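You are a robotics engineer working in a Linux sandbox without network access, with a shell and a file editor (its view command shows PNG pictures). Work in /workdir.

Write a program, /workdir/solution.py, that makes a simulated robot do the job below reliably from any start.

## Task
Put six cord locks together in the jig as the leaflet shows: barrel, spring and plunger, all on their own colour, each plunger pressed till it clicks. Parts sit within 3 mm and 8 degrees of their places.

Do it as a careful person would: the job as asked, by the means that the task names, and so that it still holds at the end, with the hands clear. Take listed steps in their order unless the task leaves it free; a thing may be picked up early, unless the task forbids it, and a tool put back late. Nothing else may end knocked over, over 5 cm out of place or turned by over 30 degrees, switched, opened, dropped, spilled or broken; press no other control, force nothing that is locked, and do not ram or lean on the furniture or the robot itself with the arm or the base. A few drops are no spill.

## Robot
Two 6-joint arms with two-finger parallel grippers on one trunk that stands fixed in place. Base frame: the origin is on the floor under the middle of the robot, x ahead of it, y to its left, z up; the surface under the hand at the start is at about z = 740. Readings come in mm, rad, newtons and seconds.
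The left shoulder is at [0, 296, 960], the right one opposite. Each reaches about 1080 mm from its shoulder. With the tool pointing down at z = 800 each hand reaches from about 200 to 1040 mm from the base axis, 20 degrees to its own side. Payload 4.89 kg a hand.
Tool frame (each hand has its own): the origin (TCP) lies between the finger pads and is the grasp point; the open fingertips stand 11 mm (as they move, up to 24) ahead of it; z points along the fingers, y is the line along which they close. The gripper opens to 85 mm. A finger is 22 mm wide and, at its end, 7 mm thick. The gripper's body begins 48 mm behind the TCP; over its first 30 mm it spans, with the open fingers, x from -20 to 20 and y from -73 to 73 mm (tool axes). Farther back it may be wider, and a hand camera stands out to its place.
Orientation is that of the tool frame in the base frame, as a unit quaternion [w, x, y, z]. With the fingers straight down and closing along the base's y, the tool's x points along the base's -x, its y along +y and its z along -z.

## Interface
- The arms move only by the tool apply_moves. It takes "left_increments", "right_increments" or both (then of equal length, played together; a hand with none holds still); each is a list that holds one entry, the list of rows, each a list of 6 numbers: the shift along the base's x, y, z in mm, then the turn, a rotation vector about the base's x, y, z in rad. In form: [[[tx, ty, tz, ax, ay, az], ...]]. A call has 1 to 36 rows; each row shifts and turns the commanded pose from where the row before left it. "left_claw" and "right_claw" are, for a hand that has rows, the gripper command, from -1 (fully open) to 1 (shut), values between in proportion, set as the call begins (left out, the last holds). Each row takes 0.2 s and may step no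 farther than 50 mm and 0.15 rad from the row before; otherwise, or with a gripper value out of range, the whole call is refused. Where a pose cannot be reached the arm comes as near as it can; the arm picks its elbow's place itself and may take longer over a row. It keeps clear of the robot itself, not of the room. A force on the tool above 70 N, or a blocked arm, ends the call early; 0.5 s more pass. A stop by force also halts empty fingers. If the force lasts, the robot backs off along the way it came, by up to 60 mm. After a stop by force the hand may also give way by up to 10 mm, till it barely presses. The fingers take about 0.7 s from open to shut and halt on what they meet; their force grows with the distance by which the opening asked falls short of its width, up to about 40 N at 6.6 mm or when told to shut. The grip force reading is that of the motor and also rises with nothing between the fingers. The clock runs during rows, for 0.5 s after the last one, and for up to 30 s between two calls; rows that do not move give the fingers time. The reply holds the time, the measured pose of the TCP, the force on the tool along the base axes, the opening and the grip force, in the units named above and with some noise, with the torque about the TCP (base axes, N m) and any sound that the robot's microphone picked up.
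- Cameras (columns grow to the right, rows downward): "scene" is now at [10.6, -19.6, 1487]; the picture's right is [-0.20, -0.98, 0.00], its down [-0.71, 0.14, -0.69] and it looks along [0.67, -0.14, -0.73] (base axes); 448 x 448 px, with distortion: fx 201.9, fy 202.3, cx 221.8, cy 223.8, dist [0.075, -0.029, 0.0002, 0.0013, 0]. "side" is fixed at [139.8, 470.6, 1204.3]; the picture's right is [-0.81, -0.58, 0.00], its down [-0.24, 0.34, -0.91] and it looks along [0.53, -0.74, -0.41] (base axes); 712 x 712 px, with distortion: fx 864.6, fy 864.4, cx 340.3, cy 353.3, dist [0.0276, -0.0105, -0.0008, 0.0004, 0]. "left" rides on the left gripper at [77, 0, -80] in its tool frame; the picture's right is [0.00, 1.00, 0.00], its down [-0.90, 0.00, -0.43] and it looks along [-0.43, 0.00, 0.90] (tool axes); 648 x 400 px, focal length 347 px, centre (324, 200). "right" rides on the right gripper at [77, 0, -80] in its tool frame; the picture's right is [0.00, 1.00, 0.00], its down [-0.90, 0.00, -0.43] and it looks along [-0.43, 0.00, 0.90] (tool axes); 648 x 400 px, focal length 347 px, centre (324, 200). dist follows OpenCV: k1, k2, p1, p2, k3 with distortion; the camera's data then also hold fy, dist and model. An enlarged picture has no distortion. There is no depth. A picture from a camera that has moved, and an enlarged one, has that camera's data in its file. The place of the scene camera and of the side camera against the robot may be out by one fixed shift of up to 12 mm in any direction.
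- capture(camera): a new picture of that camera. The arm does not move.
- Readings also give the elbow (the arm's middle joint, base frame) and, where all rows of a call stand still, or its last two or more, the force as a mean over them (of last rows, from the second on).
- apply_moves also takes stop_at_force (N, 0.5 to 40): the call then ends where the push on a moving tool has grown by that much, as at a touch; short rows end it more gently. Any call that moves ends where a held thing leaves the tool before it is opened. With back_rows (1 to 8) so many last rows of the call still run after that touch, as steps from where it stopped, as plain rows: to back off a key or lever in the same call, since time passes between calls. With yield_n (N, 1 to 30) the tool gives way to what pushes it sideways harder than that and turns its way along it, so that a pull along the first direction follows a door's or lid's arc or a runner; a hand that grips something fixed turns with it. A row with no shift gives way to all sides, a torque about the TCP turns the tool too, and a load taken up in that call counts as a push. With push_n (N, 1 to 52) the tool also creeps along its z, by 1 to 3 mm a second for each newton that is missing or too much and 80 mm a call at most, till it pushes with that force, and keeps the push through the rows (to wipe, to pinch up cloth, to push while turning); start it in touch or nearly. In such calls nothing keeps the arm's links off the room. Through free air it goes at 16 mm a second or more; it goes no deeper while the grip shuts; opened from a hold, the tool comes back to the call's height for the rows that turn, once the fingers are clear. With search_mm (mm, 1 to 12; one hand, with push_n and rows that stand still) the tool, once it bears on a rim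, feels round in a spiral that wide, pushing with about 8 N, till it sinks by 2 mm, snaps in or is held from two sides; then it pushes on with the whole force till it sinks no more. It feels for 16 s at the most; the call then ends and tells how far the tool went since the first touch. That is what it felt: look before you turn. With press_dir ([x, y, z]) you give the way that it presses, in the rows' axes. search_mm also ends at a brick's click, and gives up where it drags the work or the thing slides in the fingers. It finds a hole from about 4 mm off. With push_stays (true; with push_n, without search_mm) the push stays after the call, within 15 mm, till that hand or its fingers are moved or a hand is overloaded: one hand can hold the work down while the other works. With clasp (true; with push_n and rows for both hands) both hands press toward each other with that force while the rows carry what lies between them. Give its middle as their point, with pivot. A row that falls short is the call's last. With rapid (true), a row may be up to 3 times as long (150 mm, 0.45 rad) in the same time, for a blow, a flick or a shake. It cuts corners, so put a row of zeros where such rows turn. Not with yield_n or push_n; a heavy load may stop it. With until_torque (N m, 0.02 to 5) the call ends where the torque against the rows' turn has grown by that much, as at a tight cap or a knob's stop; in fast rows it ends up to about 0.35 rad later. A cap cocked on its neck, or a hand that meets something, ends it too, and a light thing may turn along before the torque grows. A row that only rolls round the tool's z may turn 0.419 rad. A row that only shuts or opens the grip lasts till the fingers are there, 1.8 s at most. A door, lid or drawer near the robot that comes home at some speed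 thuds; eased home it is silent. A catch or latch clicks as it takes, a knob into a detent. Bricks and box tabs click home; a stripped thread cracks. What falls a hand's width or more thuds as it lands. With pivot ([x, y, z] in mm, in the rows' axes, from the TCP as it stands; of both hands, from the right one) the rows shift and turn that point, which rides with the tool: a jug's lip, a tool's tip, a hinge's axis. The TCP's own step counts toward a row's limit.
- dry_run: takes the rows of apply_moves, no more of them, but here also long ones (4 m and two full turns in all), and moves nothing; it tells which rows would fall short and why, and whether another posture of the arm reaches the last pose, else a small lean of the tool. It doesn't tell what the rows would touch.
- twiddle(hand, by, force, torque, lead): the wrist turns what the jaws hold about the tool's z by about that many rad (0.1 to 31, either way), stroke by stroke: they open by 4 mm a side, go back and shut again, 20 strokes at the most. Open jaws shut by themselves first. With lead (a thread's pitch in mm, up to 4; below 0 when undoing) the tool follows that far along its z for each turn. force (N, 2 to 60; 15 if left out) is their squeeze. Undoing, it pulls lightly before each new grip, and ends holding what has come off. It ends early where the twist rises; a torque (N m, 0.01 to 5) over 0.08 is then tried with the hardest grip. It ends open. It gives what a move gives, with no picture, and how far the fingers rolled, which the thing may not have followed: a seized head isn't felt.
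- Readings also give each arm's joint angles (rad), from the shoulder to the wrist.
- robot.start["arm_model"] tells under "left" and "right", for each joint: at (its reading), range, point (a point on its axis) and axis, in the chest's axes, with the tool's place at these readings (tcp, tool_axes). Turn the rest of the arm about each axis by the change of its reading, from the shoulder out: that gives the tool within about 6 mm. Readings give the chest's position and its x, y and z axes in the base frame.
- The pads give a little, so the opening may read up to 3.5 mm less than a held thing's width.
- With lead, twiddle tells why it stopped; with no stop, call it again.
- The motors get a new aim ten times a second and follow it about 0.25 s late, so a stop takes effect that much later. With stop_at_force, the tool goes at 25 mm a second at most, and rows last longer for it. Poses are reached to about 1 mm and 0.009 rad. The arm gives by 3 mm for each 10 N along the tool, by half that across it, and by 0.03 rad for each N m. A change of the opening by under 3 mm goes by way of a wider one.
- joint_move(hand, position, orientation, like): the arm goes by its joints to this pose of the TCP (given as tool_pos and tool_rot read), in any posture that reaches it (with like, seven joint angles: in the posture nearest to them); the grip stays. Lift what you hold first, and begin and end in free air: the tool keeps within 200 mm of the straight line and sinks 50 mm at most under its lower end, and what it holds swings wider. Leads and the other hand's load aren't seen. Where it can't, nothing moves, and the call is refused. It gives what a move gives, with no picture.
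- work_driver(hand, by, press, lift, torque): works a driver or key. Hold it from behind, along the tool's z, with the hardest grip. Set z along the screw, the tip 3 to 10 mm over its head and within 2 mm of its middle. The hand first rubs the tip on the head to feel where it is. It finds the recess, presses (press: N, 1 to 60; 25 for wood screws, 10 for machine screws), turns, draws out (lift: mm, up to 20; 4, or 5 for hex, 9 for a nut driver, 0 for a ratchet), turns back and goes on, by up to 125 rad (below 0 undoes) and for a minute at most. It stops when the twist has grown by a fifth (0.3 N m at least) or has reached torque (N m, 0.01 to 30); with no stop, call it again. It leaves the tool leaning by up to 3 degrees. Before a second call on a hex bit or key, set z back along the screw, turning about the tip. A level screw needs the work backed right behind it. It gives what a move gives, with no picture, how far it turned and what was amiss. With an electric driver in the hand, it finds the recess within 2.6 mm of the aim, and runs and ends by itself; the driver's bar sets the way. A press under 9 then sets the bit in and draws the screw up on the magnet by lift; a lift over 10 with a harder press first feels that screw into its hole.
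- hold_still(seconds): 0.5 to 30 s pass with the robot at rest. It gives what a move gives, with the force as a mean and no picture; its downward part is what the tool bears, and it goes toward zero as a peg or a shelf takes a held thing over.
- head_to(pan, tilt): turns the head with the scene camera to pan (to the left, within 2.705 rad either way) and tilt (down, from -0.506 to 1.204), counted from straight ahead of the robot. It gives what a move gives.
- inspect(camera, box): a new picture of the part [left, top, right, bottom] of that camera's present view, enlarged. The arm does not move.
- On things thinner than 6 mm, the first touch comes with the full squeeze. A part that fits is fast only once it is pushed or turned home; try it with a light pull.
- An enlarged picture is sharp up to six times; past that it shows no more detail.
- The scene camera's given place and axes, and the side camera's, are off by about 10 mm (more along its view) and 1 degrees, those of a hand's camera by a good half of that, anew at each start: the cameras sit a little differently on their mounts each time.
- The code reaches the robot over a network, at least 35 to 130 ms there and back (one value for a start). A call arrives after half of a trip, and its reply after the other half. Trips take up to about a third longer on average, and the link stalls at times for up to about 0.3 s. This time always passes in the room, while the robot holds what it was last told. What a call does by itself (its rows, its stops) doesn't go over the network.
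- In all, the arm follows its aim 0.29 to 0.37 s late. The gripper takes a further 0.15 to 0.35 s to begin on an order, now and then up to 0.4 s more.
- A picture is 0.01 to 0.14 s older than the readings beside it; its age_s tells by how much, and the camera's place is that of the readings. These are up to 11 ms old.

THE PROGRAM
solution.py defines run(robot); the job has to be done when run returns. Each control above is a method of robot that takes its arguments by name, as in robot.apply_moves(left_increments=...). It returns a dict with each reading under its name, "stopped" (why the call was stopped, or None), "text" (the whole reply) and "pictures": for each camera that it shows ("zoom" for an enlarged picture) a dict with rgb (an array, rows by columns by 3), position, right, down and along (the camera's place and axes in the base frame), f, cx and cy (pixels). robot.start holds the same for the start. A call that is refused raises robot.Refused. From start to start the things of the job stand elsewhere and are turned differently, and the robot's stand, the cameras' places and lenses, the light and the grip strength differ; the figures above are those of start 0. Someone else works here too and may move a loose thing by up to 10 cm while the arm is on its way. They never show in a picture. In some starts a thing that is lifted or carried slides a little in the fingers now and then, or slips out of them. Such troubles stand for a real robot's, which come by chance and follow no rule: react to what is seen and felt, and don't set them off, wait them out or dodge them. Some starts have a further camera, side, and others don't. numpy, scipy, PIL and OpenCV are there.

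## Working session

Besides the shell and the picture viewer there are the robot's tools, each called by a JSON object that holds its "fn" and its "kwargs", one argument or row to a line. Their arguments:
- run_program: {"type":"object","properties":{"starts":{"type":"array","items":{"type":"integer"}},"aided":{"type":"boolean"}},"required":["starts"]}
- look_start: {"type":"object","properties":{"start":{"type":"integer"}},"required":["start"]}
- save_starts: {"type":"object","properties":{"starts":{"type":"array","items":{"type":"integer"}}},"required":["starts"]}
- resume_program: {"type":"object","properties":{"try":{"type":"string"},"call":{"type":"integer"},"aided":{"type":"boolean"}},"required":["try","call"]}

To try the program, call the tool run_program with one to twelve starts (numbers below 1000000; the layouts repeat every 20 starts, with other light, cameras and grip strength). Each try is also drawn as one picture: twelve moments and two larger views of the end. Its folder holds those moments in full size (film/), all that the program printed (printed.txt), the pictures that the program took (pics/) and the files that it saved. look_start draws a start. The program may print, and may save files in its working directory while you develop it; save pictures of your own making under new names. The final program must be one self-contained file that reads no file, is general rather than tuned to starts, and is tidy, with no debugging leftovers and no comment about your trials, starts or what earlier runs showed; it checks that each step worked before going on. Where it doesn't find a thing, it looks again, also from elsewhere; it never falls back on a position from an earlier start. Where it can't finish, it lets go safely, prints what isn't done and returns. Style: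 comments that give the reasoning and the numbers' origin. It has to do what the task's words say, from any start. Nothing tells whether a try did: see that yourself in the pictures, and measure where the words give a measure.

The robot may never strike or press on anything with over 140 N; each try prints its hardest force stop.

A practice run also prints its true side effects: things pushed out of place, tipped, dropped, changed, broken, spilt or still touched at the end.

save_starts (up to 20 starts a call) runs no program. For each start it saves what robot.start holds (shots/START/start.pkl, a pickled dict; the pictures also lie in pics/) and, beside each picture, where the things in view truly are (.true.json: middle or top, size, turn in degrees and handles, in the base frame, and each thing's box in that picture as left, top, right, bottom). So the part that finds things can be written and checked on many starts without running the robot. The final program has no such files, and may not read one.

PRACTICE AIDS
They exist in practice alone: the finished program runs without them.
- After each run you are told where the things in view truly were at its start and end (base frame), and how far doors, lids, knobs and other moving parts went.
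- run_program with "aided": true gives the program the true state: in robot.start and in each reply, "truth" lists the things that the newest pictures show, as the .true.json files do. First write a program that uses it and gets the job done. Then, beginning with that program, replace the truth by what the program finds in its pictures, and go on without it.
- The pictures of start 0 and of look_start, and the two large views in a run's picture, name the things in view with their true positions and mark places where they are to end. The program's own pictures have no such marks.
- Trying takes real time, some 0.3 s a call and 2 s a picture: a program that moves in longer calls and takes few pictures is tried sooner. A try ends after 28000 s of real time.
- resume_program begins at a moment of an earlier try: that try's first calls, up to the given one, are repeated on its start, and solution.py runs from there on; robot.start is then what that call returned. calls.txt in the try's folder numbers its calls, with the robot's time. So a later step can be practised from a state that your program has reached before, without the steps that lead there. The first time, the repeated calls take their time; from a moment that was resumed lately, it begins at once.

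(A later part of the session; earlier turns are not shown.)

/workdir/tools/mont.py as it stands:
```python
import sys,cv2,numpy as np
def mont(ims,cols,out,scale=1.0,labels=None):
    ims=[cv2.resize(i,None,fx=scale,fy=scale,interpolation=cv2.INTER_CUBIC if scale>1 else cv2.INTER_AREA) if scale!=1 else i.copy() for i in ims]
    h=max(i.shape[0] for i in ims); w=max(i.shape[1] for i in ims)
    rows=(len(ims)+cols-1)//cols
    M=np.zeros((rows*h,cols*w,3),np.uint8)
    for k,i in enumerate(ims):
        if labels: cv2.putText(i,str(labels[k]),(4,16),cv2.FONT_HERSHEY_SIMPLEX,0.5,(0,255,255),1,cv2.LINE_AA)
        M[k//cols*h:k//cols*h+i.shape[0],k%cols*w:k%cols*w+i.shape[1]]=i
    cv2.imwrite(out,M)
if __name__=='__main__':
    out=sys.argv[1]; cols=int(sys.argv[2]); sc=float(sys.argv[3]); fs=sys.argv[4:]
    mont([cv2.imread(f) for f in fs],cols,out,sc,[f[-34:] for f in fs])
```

View /workdir/tmp/m1.png

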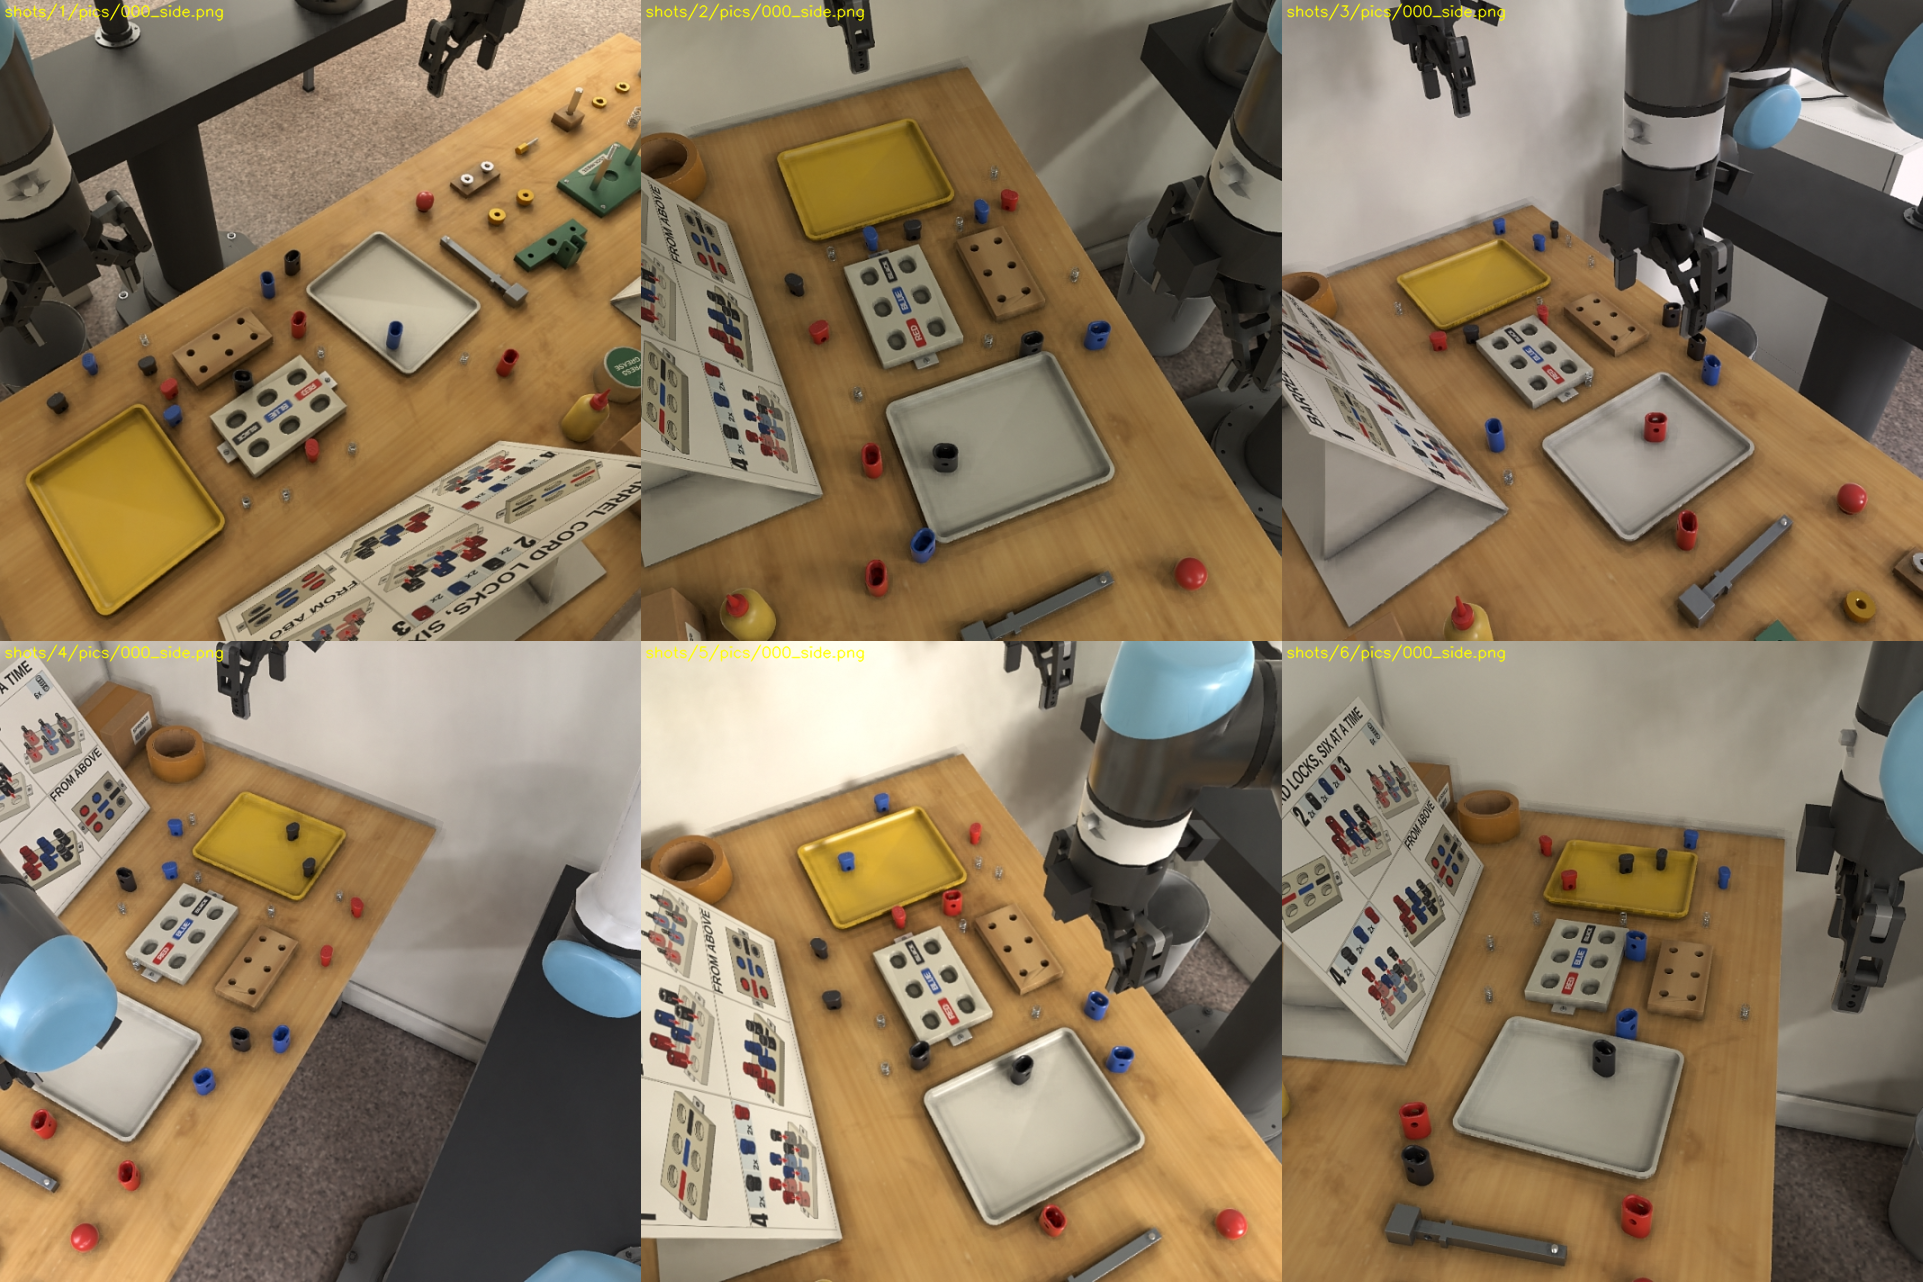

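View /workdir/tmp/m2.png

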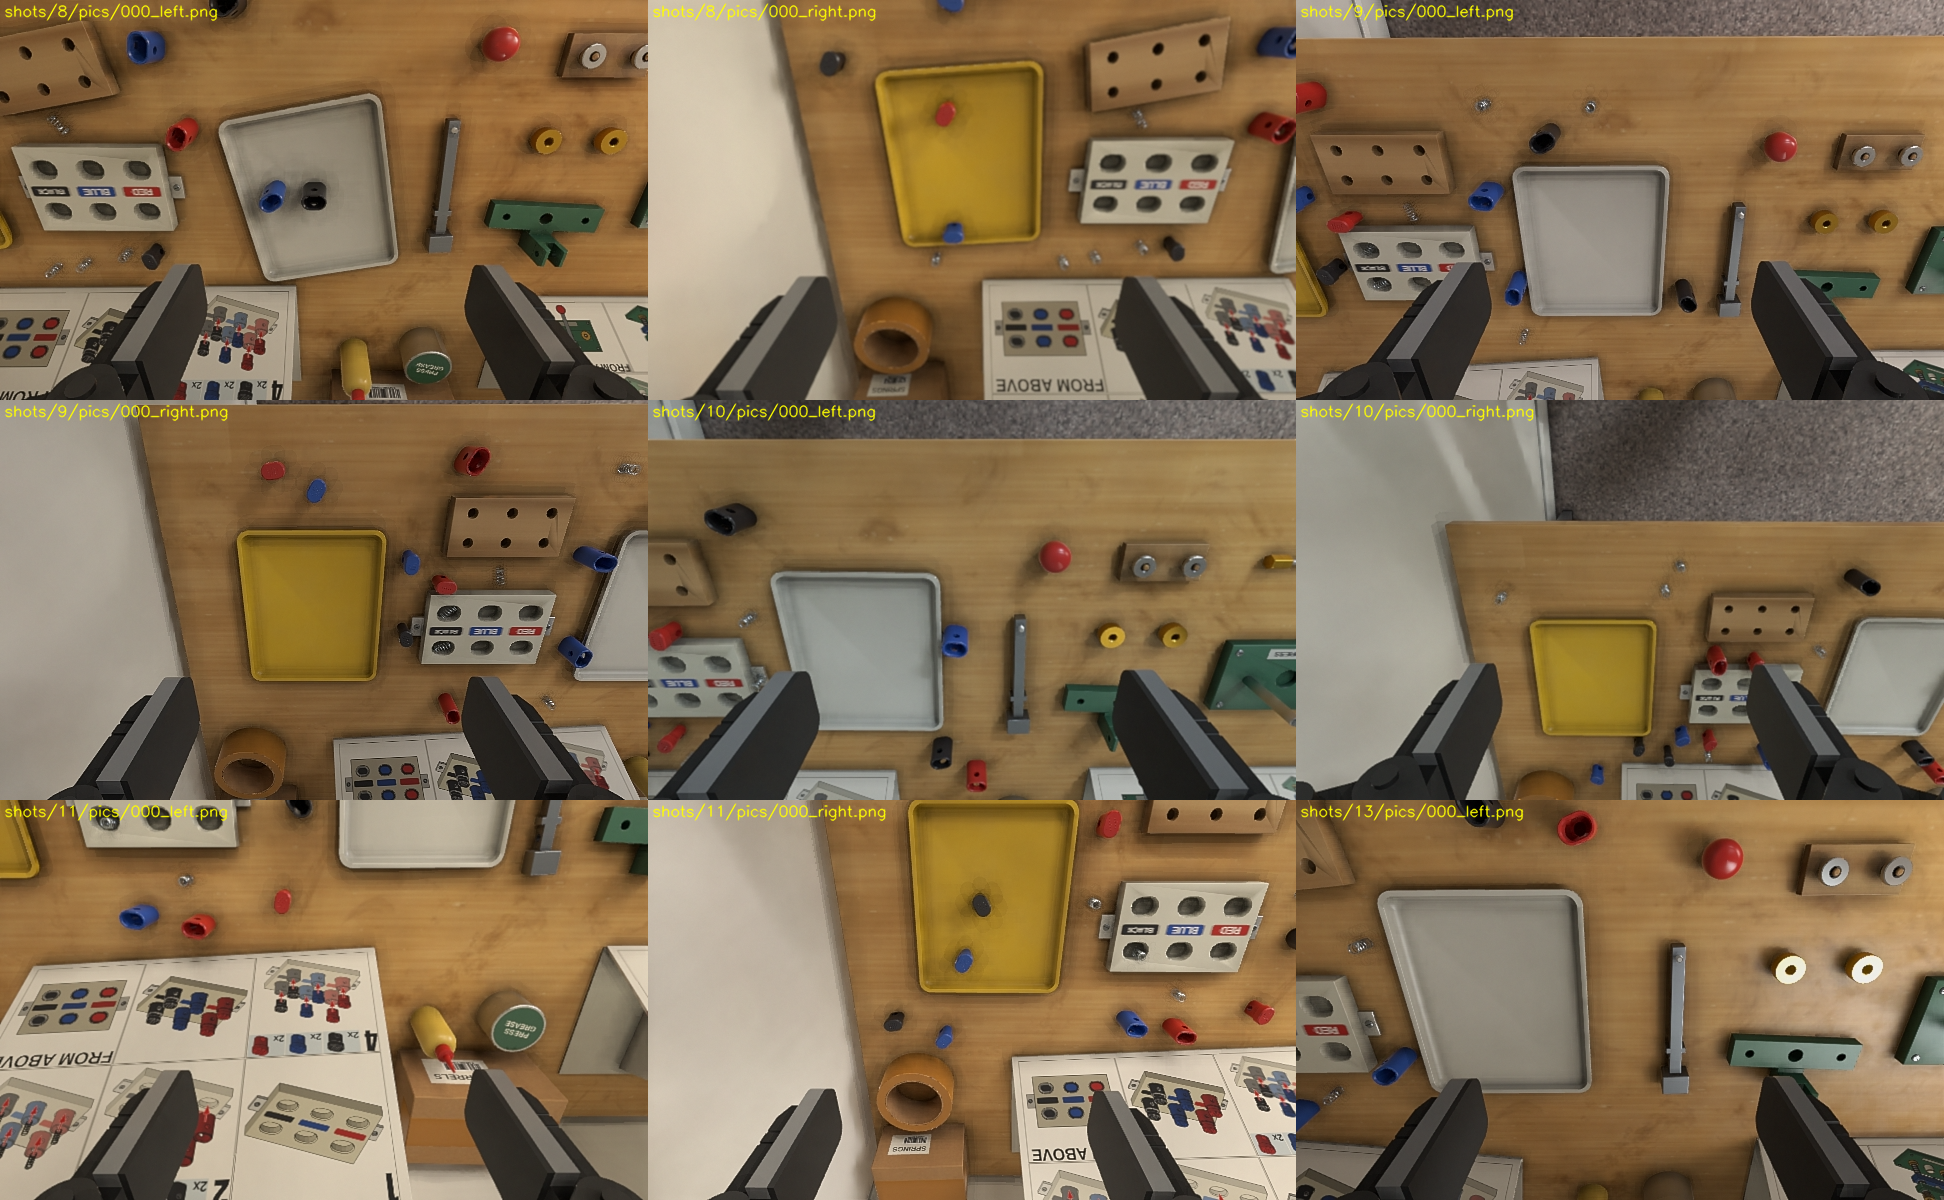

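```bash
cd /workdir; cat > solution.py <<'E'
import numpy as np, cv2, time
from scipy.spatial.transform import Rotation as Rot
def save(n,p): cv2.imwrite(n+'.png',p['rgb'][:,:,::-1])
def run(robot):
    r=robot.inspect(camera='scene',box=[175,125,265,205]); print(r['text']); print({k:v for k,v in r['pictures']['zoom'].items() if k!='rgb'}, r['pictures']['zoom']['rgb'].shape)
    r=robot.inspect(camera='side',box=[0,120,250,420])
    # move left away, right hand look at leaflet
    r=robot.apply_moves(left_increments=[[[0,40,0,0,0,0]]*5],right_increments=[[[0,45,0,0,0,0]]*5]); print(r['text']); print(r.keys(), r['pictures'].keys())
    r=robot.apply_moves(right_increments=[[[15,0,-10,0,-0.1,0]]*6]); print(r['text'])
    r=robot.capture(camera='right'); print(r['text'])
    r=robot.inspect(camera='right',box=[124,0,524,280]); print(r['text']);print({k:v for k,v in r['pictures']['zoom'].items() if k!='rgb'}, r['pictures']['zoom']['rgb'].shape)
    r=robot.inspect(camera='scene',box=[175,125,265,205])
    r=robot.inspect(camera='scene',box=[170,190,300,260]);print({k:v for k,v in r['pictures']['zoom'].items() if k!='rgb'}, r['pictures']['zoom']['rgb'].shape)
    r=robot.inspect(camera='side',box=[190,320,330,470])
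    r=robot.inspect(camera='side',box=[370,330,530,470])
    print(r.get('truth'))
E
```

```text
(no output)
```

{"fn": "run_program", "kwargs": {
  "starts": [0],
  "aided": true
}}

```text
start 0: the program ran to its end; ended at 7 s after 10 calls; force stops 0; side effects: none; picture: runs/002_start0/film.png
truly, at the start (base frame, mm): lock barrel middle [642.0, -355.0, 758.0], turned -97.0 degrees; barrel spring middle [563.0, -320.0, 750.0], turned 96.0 degrees; lock barrel middle [640.0, -119.0, 758.0], turned 32.0 degrees; barrel spring middle [803.0, -114.0, 750.0], turned -146.0 degrees; lock barrel middle [611.0, 123.0, 758.0], turned -105.0 degrees; barrel spring middle [884.0, -288.0, 750.0], turned 89.0 degrees; lock barrel middle [533.0, -212.0, 758.0], turned 79.0 degrees; barrel spring middle [867.0, -115.0, 750.0], turned 60.0 degrees; lock barrel middle [549.0, -26.0, 758.0], turned 32.0 degrees; barrel spring middle [708.0, -115.0, 750.0], turned 7.0 degrees; lock barrel middle [534.0, -75.0, 758.0], turned 174.0 degrees; barrel spring middle [721.0, -361.0, 750.0], turned -30.0 degrees; oval plunger middle [841.0, -295.0, 754.0], turned 102.0 degrees; oval plunger middle [596.0, -332.0, 754.0], turned 76.0 degrees; oval plunger middle [770.0, -407.0, 758.0], turned 10.0 degrees; oval plunger middle [527.0, -417.0, 754.0], turned -166.0 degrees
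truly, at the end (base frame, mm): lock barrel middle [642.0, -355.0, 758.0], turned -97.0 degrees; barrel spring middle [563.0, -320.0, 750.0], turned 96.0 degrees; lock barrel middle [640.0, -119.0, 758.0], turned 32.0 degrees; barrel spring middle [803.0, -114.0, 750.0], turned -146.0 degrees; lock barrel middle [611.0, 123.0, 758.0], turned -105.0 degrees; barrel spring middle [884.0, -288.0, 750.0], turned 89.0 degrees; lock barrel middle [533.0, -212.0, 758.0], turned 79.0 degrees; barrel spring middle [867.0, -115.0, 750.0], turned 60.0 degrees; lock barrel middle [549.0, -26.0, 758.0], turned 32.0 degrees; barrel spring middle [708.0, -115.0, 750.0], turned 7.0 degrees; lock barrel middle [534.0, -75.0, 758.0], turned 174.0 degrees; barrel spring middle [721.0, -361.0, 750.0], turned -30.0 degrees; oval plunger middle [841.0, -295.0, 754.0], turned 102.0 degrees; oval plunger middle [596.0, -332.0, 754.0], turned 76.0 degrees; oval plunger middle [770.0, -407.0, 758.0], turned 10.0 degrees; oval plunger middle [527.0, -417.0, 754.0], turned -166.0 degrees
 10.6,  -19.6, 1487. ]), 'right': array([-0.1988, -0.98  ,  0.    ]), 'down': array([-0.7126,  0.1445, -0.6866]), 'along': array([ 0.6729, -0.1365, -0.7271]), 'f': 701.6, 'cx': 179.2, 'cy': 219.7, 'age_s': 0.035} (448, 448, 3)
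[{'name': 'lock barrel', 'centre': [642.0, -355.0, 758.0], 'size': [28.0, 20.0, 36.0], 'yaw': -97.0, 'tilt': 0, 'foot_top_z': [740.0, 776.0]}, {'name': 'barrel spring', 'centre': [563.0, -320.0, 750.0], 'size': [10.0, 9.0, 20.0], 'yaw': 96.0, 'tilt': 0, 'foot_top_z': [740.0, 760.0]}, {'name': 'lock barrel', 'centre': [640.0, -119.0, 758.0], 'size': [28.0, 20.0, 36.0], 'yaw': 32.0, 'tilt': 0, 'foot_top_z': [740.0, 776.0]}, {'name': 'barrel spring', 'centre': [803.0, -114.0, 750.0], 'size': [10.0, 9.0, 20.0], 'yaw': -146.0, 'tilt': 0, 'foot_top_z': [740.0, 760.0]}, {'name': 'lock barrel', 'centre': [611.0, 123.0, 758.0], 'size': [28.0, 20.0, 36.0], 'yaw': -105.0, 'tilt': 0, 'foot_top_z': [740.0, 776.0]}, {'name': 'barrel spring', 'centre': [884.0, -288.0, 750.0], 'size': [10.0, 9.0, 20.0], 'yaw': 89.0, 'tilt': 0, 'foot_top_z': [740.0, 760.0]}, {'name': 'lock barrel', 'centre': [533.0, -212.0, 758.0], 'size': [28.0, 20.0, 36.0], 'yaw': 79.0, 'tilt': 0, 'foot_top_z': [740.0, 776.0]}, {'name': 'barrel spring', 'centre': [867.0, -115.0, 750.0], 'size': [10.0, 9.0, 20.0], 'yaw': 60.0, 'tilt': 0, 'foot_top_z': [740.0, 760.0]}, {'name': 'lock barrel', 'centre': [549.0, -26.0, 758.0], 'size': [28.0, 20.0, 36.0], 'yaw': 32.0, 'tilt': 0, 'foot_top_z': [740.0, 776.0]}, {'name': 'barrel spring', 'centre': [708.0, -115.0, 750.0], 'size': [10.0, 9.0, 20.0], 'yaw': 7.0, 'tilt': 0, 'foot_top_z': [740.0, 760.0]}, {'name': 'lock barrel', 'centre': [534.0, -75.0, 758.0], 'size': [28.0, 20.0, 36.0], 'yaw': 174.0, 'tilt': 0, 'foot_top_z': [740.0, 776.0]}, {'name': 'barrel spring', 'centre': [721.0, -361.0, 750.0], 'size': [10.0, 9.0, 20.0], 'yaw': -30.0, 'tilt': 0, 'foot_top_z': [740.0, 760.0]}, {'name': 'oval plunger', 'centre': [841.0, -295.0, 754.0], 'size': [25.0, 17.0, 28.0], 'yaw': 102.0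, 'tilt': 0, 'foot_top_z': [740.0, 768.0]}, {'name': 'oval plunger', 'centre': [596.0, -332.0, 754.0], 'size': [25.0, 17.0, 28.0], 'yaw': 76.0, 'tilt': 0, 'foot_top_z': [740.0, 768.0]}, {'name': 'oval plunger', 'centre': [770.0, -407.0, 758.0], 'size': [25.0, 17.0, 28.0], 'yaw': 10.0, 'tilt': 0, 'foot_top_z': [744.0, 772.0]}, {'name': 'oval plunger', 'centre': [527.0, -417.0, 754.0], 'size': [25.0, 17.0, 28.0], 'yaw': -166.0, 'tilt': 0, 'foot_top_z': [740.0, 768.0]}]
```

```bash
cd /workdir; ls -R runs/002_start0; cut -c1-400 runs/002_start0/printed.txt | head -90; cat runs/002_start0/calls.txt
```

```text
runs/002_start0:
calls.txt
film
film.png
pics
printed.txt
solution.py

runs/002_start0/film:
00_0s.png
01_0s.png
02_0s.png
03_6s.png
04_6s.png
05_6s.png
06_6s.png
07_6s.png
08_6s.png
09_7s.png
10_7s.png
11_7s.png

runs/002_start0/pics:
000_left.json
000_left.png
000_right.json
000_right.png
000_scene.json
000_scene.png
000_side.json
000_side.png
001_zoom.json
001_zoom.png
002_zoom.json
002_zoom.png
006_right.json
006_right.png
007_zoom.json
007_zoom.png
008_zoom.json
008_zoom.png
009_zoom.json
009_zoom.png
010_zoom.json
010_zoom.png
011_zoom.json
011_zoom.png
5.00 times; it has an f, cx and cy of its own
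{'position': array([  10.6,  -19.6, 1487. ]), 'right': array([-0.1988, -0.98  ,  0.    ]), 'down': array([-0.7126,  0.1445, -0.6866]), 'along': array([ 0.6729, -0.1365, -0.7271]), 'f': 1008.9, 'cx': 232.9, 'cy': 513.2, 'age_s': 0.03} (448, 448, 3)
clock: 2.9
left_tool_pos: [560.0, 231.6, 1051.2]
left_tool_rot: [0.0, 0.0, 1.0, 0.0]
left_force: [0.0, -0.1, -0.4]
left_wrist_torque: [-0.01, 0.0, 0.05]
left_width: 85.2
left_grasp_force: 0.0
left_joint angles: [0.106, 0.086, 0.0, 1.717, 1.803, 1.571, 0.106]
left_elbow: [94.2, 406.3, 1383.3]
right_tool_pos: [601.7, -221.4, 1002.7]
right_tool_rot: [0.0, 0.0, 1.0, 0.0]
right_force: [0.4, -0.1, 0.1]
right_wrist_torque: [0.0, -0.03, -0.02]
right_width: 85.5
right_grasp_force: 0.0
right_joint angles: [0.117, 0.216, 0.0, 1.693, 1.909, 1.571, 0.117]
right_elbow: [147.3, -402.0, 1375.4]
left joints allow a turn about the tool's z of: [3.142, -2.793]
right joints allow a turn about the tool's z of: [2.793, -3.142]
chest position: [0.0, -0.0, 960.0]
chest axes: [[1.0, 0.0, 0.0001], [0.0, 1.0, 0.0], [-0.0001, 0.0, 1.0]]
head pan, tilt: [-0.201, 0.813]
dict_keys(['stopped', 'text', 'clock', 'left_tool_pos', 'left_tool_rot', 'left_force', 'left_wrist_torque', 'left_width', 'left_grasp_force', 'left_joint angles', 'left_elbow', 'right_tool_pos', 'right_tool_rot', 'right_force', 'right_wrist_torque', 'right_width', 'right_grasp_force', 'right_joint angles', 'right_elbow', "left joints allow a turn about the tool's z of", "right joints allow a turn 
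clock: 5.8
left_tool_pos: [559.9, 231.0, 1051.4]
left_tool_rot: [0.0, 0.0, 1.0, 0.0]
left_force: [0.5, -0.6, -0.6]
left_wrist_torque: [0.0, 0.05, -0.02]
left_width: 85.2
left_grasp_force: 0.1
left_joint angles: [0.108, 0.086, 0.0, 1.717, 1.803, 1.571, 0.108]
left_elbow: [94.2, 406.3, 1383.3]
right_tool_pos: [692.8, -223.0, 943.8]
right_tool_rot: [0.295, 0.0, 0.956, -0.001]
right_force: [-0.5, 0.1, 0.0]
right_wrist_torque: [0.04, 0.0, 0.03]
right_width: 85.5
right_grasp_force: 0.1
right_joint angles: [0.126, 0.361, 0.0, 1.969, 2.925, 1.642, 0.103]
right_elbow: [209.3, -396.1, 1357.7]
right joints allow a turn about the tool's z of: [2.967, -3.142]
chest position: [0.1, -0.0, 960.0]
chest axes: [[1.0, 0.0, 0.0], [0.0, 1.0, 0.0], [0.0, 0.0, 1.0]]
head pan, tilt: [-0.201, 0.813]
taken
1.43 times; it has an f, cx and cy of its own
{'position': array([ 585.4, -223.5,  966. ]), 'right': array([ 0.0014,  1.    , -0.0019]), 'down': array([0.5025, 0.0009, 0.8645]), 'along': array([ 0.8645, -0.0022, -0.5025]), 'f': 495.9, 'cx': 324.0, 'cy': 285.7, 'age_s': 0.015} (400, 648, 3)
{'position': array([  10.6,  -19.6, 1487. ]), 'right': array([-0.1988, -0.98  ,  0.    ]), 'down': array([-0.7126,  0.1445, -0.6866]), 'along': array([ 0.6729, -0.1365, -0.7271]), 'f': 701.6, 'cx': 179.2, 'cy': 219.7, 'age_s': 0.035} (448, 448, 3)
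[{'name': 'lock barrel', 'centre': [642.0, -355.0, 758.0], 'size': [28.0, 20.0, 36.0], 'yaw': -97.0, 'tilt': 0, 'foot_top_z': [740.0, 776.0]}, {'name': 'barrel spring', 'centre': [563.0, -320.0, 750.0], 'size': [10.0, 9.0, 20.0], 'yaw': 96.0, 'tilt': 0, 'foot_top_z': [740.0, 760.0]}, {'name': 'lock barrel', 'centre': [640.0, -119.0, 758.0], 'size': [28.0, 20.0, 36.0], 'yaw': 32.0, 'tilt': 0, 'foot
1 0.2 s inspect
2 0.3 s inspect
3 2.9 s apply_moves
4 5.8 s apply_moves
5 6.0 s capture
6 6.1 s inspect
7 6.2 s inspect
8 6.4 s inspect
9 6.5 s inspect
10 6.7 s inspect
```

```bash
cd /workdir; P=runs/002_start0/pics; python3 tools/mont.py tmp/m1.png 2 1.4 $P/001_zoom.png $P/002_zoom.png $P/006_right.png $P/007_zoom.png; python3 tools/mont.py tmp/m2.png 2 1.3 $P/010_zoom.png $P/011_zoom.png
```

```text
(no output)
```

View /workdir/tmp/m1.png

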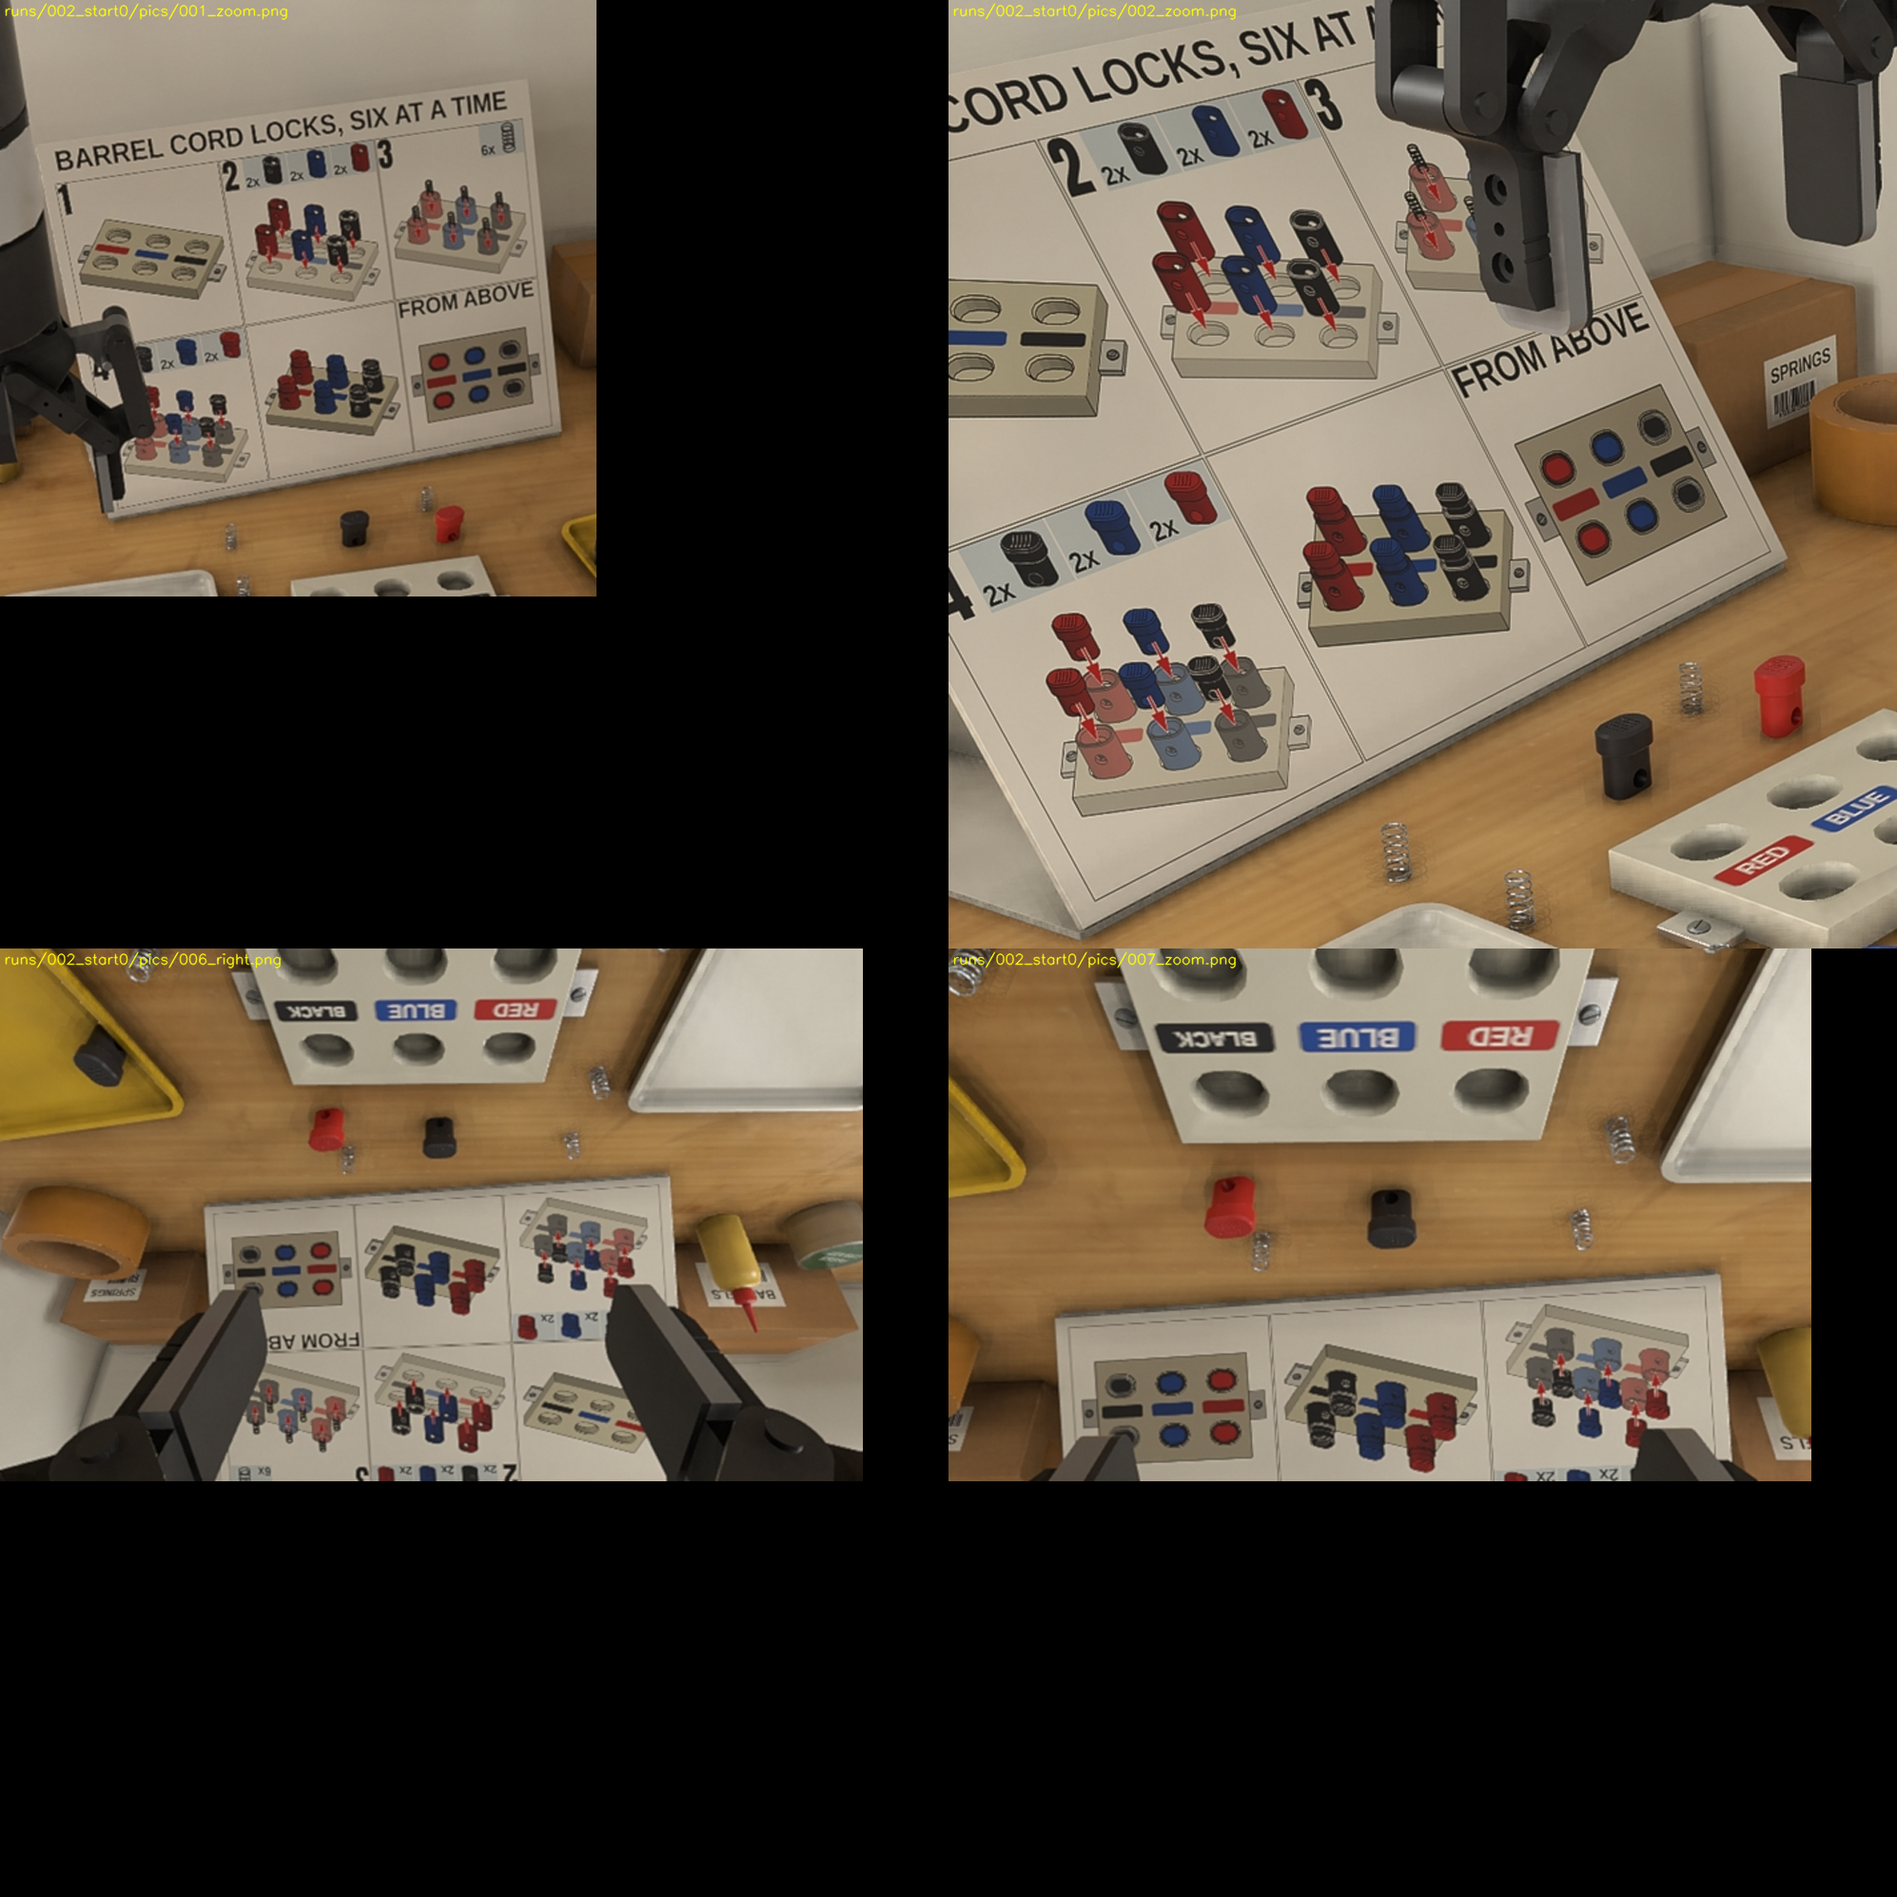

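View /workdir/tmp/m2.png

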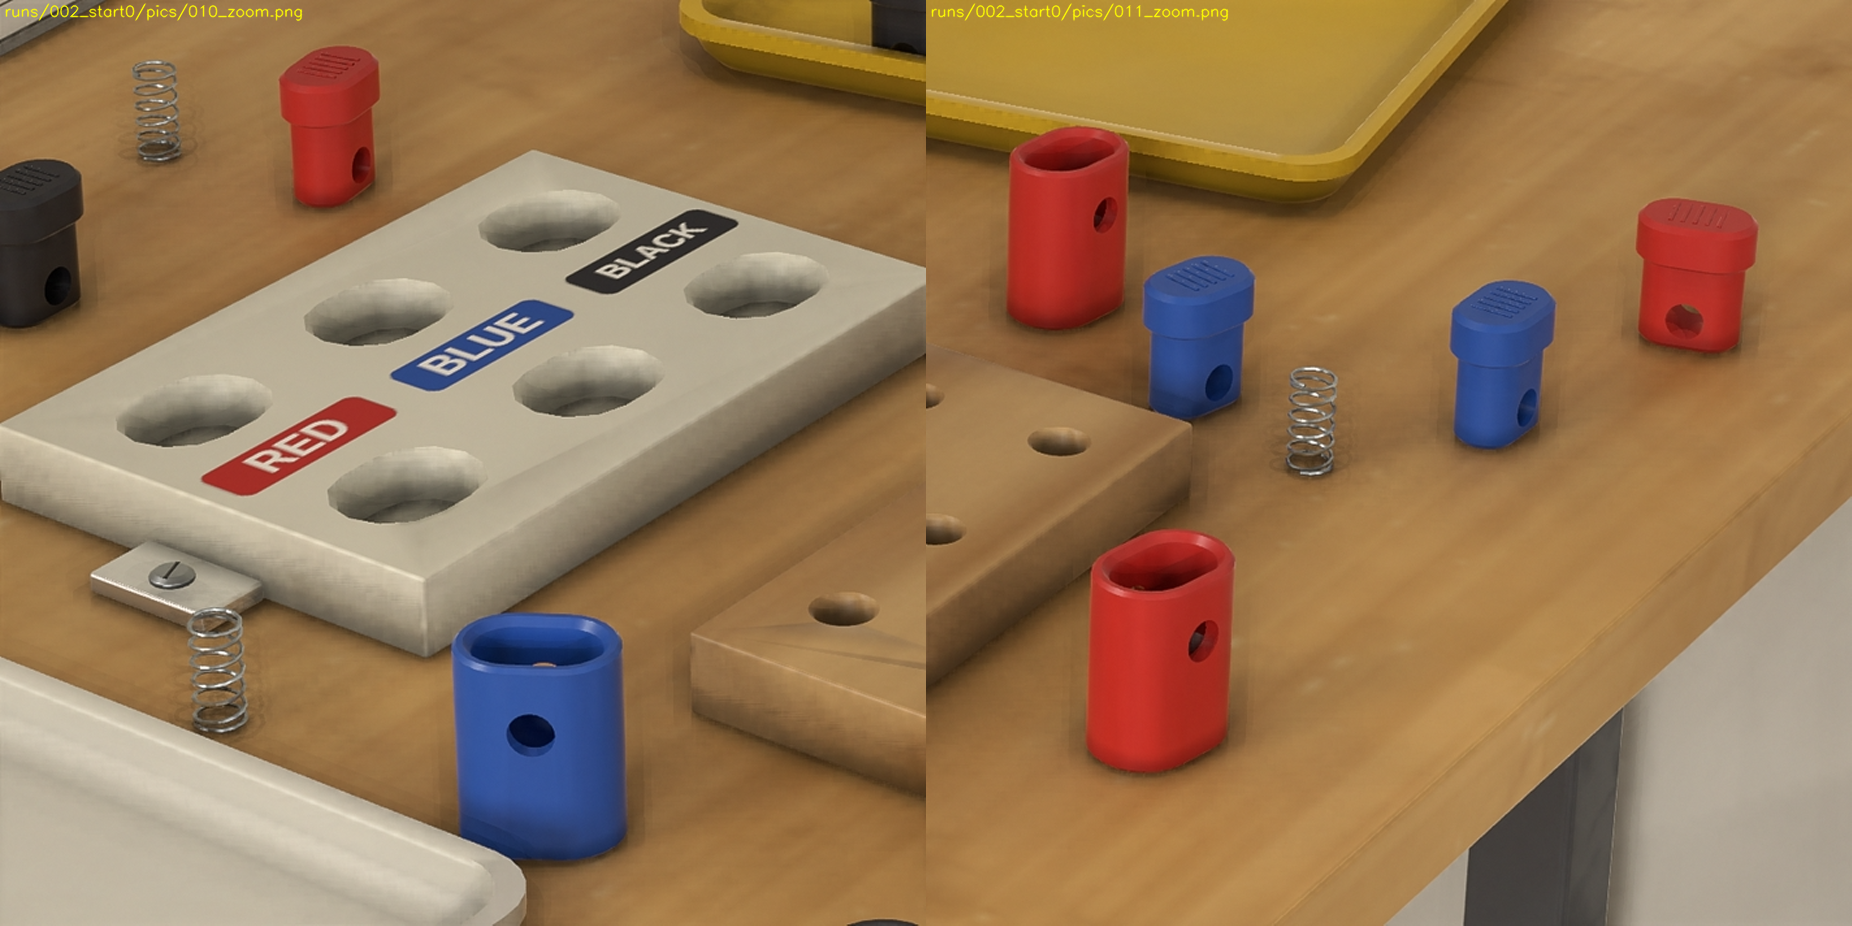

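```bash
cd /workdir; cat > tools/probe_lib.py <<'E'
import numpy as np, cv2, time, pickle
from scipy.spatial.transform import Rotation as Rot
np.set_printoptions(precision=2,suppress=True,linewidth=200)
def q2R(q): return Rot.from_quat([q[1],q[2],q[3],q[0]]).as_matrix()
DOWN=np.diag([-1.,1,-1])
def Rz(a): return Rot.from_rotvec([0,0,np.radians(a)]).as_matrix()
def Ry(a): return Rot.from_rotvec([0,np.radians(a),0]).as_matrix()
def ori(yaw,tilt=0): return Rz(yaw)@Ry(tilt)@DOWN
class H:
    def __init__(s,robot,name):
        s.robot=robot; s.n=name; s.r=robot.start
        s.p=np.array(s.r[name+'_tool_pos']); s.R=q2R(s.r[name+'_tool_rot']); s.log=[]
    def meas(s): return np.array(s.r[s.n+'_tool_pos']), q2R(s.r[s.n+'_tool_rot'])
    def rows(s,rows,claw=None,**kw):
        a={s.n+'_increments':[[list(map(float,r)) for r in rows]]}
        if claw is not None: a[s.n+'_claw']=float(claw)
        s.r=s.robot.apply_moves(**a,**kw)
        for r in rows:
            s.p=s.p+np.array(r[:3]); s.R=Rot.from_rotvec(r[3:]).as_matrix()@s.R
        return s.r
    def go(s,p,R=None,step=40,still=0,claw=None,quiet=False,**kw):
        R=s.R if R is None else R
        d=np.array(p,float)-s.p; w=Rot.from_matrix(R@s.R.T).as_rotvec()
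        n=int(max(1,np.ceil(np.linalg.norm(d)/step),np.ceil(np.linalg.norm(w)/0.14)))
        s.rows([list(d/n)+list(w/n)]*n+[[0]*6]*still,claw,**kw)
        if not quiet: s.say('go')
        return s.r
    def say(s,t=''):
        p,R=s.meas(); r=s.r
        print(t,s.n,'t',r['clock'],'cmd',s.p,'err',p-s.p,'rot',Rot.from_matrix(R@s.R.T).as_rotvec()*1000,'F',r[s.n+'_force'],'w',r[s.n+'_width'],'g',r[s.n+'_grasp_force'],r['stopped'] or '', [l for l in r['text'].split('\n') if 'sound' in l or 'heard' in l or 'click' in l])
    def hold(s,t):
        s.r=s.robot.hold_still(seconds=t); s.say('hold')
    def pic(s,box=None,cam=None):
        cam=cam or s.n
        r=s.robot.capture(camera=cam) if box is None else s.robot.inspect(camera=cam,box=[int(b) for b in box])
        p=dict(r['pictures'][cam if box is None else 'zoom']); p['tool']=s.meas(); s.log.append(p); return p
    def dump(s): pickle.dump(s.log,open(s.n+'_log.pkl','wb'))
    def px(s,X):
        p,R=s.meas(); c=R.T@(np.array(X)-p)-np.array([77,0,-80.])
        a=np.array([-0.4305,0,0.9026]); d=np.array([-0.9026,0,-0.4305])
        return np.array([324+347*c[1]/(c@a),200+347*(c@d)/(c@a)])
    def zoom(s,X,k):
        u,v=s.px(X); w,h=324/k,200/k
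        u=np.clip(u,w,648-w); v=np.clip(v,h,400-h)
        return s.pic([u-w,v-h,u+w,v+h])
E
cat tools/probe_lib.py > solution.py; cat >> solution.py <<'E'
def run(robot):
    L=H(robot,'left'); R=H(robot,'right')
    L.go([500,300,1050]); L.hold(1); L.hold(2)
    R.go([600,-212,900]); R.hold(0.5); R.hold(1); R.hold(2)
    for i in range(3): R.go(R.p+[0.5,0,0]); 
    for i in range(3): R.go(R.p+[-0.5,0,0]); 
    for i in range(3): R.go(R.p+[0,0,0.5]); 
    for i in range(3): R.go(R.p+[0,0,-0.5]); 
    for i in range(3): R.go(R.p+[0,0,0]); 
    # straight down into barrel at 533,-212
    R.go([533+77-8,-212,800],still=3)
    r=robot.capture(camera='right'); print({k:v for k,v in r.items() if k not in('pictures','truth')})
    R.zoom([533,-212,770],3)
    R.go([533+77-8,-212,830]);R.go([549+77-8,-26,830]);R.go([549+77-8,-26,800],still=3)
    R.zoom([549,-26,770],3)
    R.go([549+77-8,-26,850]);
    R.go([790,-235,850],still=3); R.pic()
    R.go([790,-235,800],still=3); R.pic(); R.zoom([720,-235,756],3)
    R.go([790,-235,880]); R.go([680,-235,850],still=3); R.pic()
    for c in (-1,0,0.5,0.75,1):
        R.go(R.p,claw=c,still=5); R.pic()
    R.go([560,-100,900],ori(-35))
    R.pic([100,100,500,500],'side')
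    R.dump()
E
```

```text
(no output)
```

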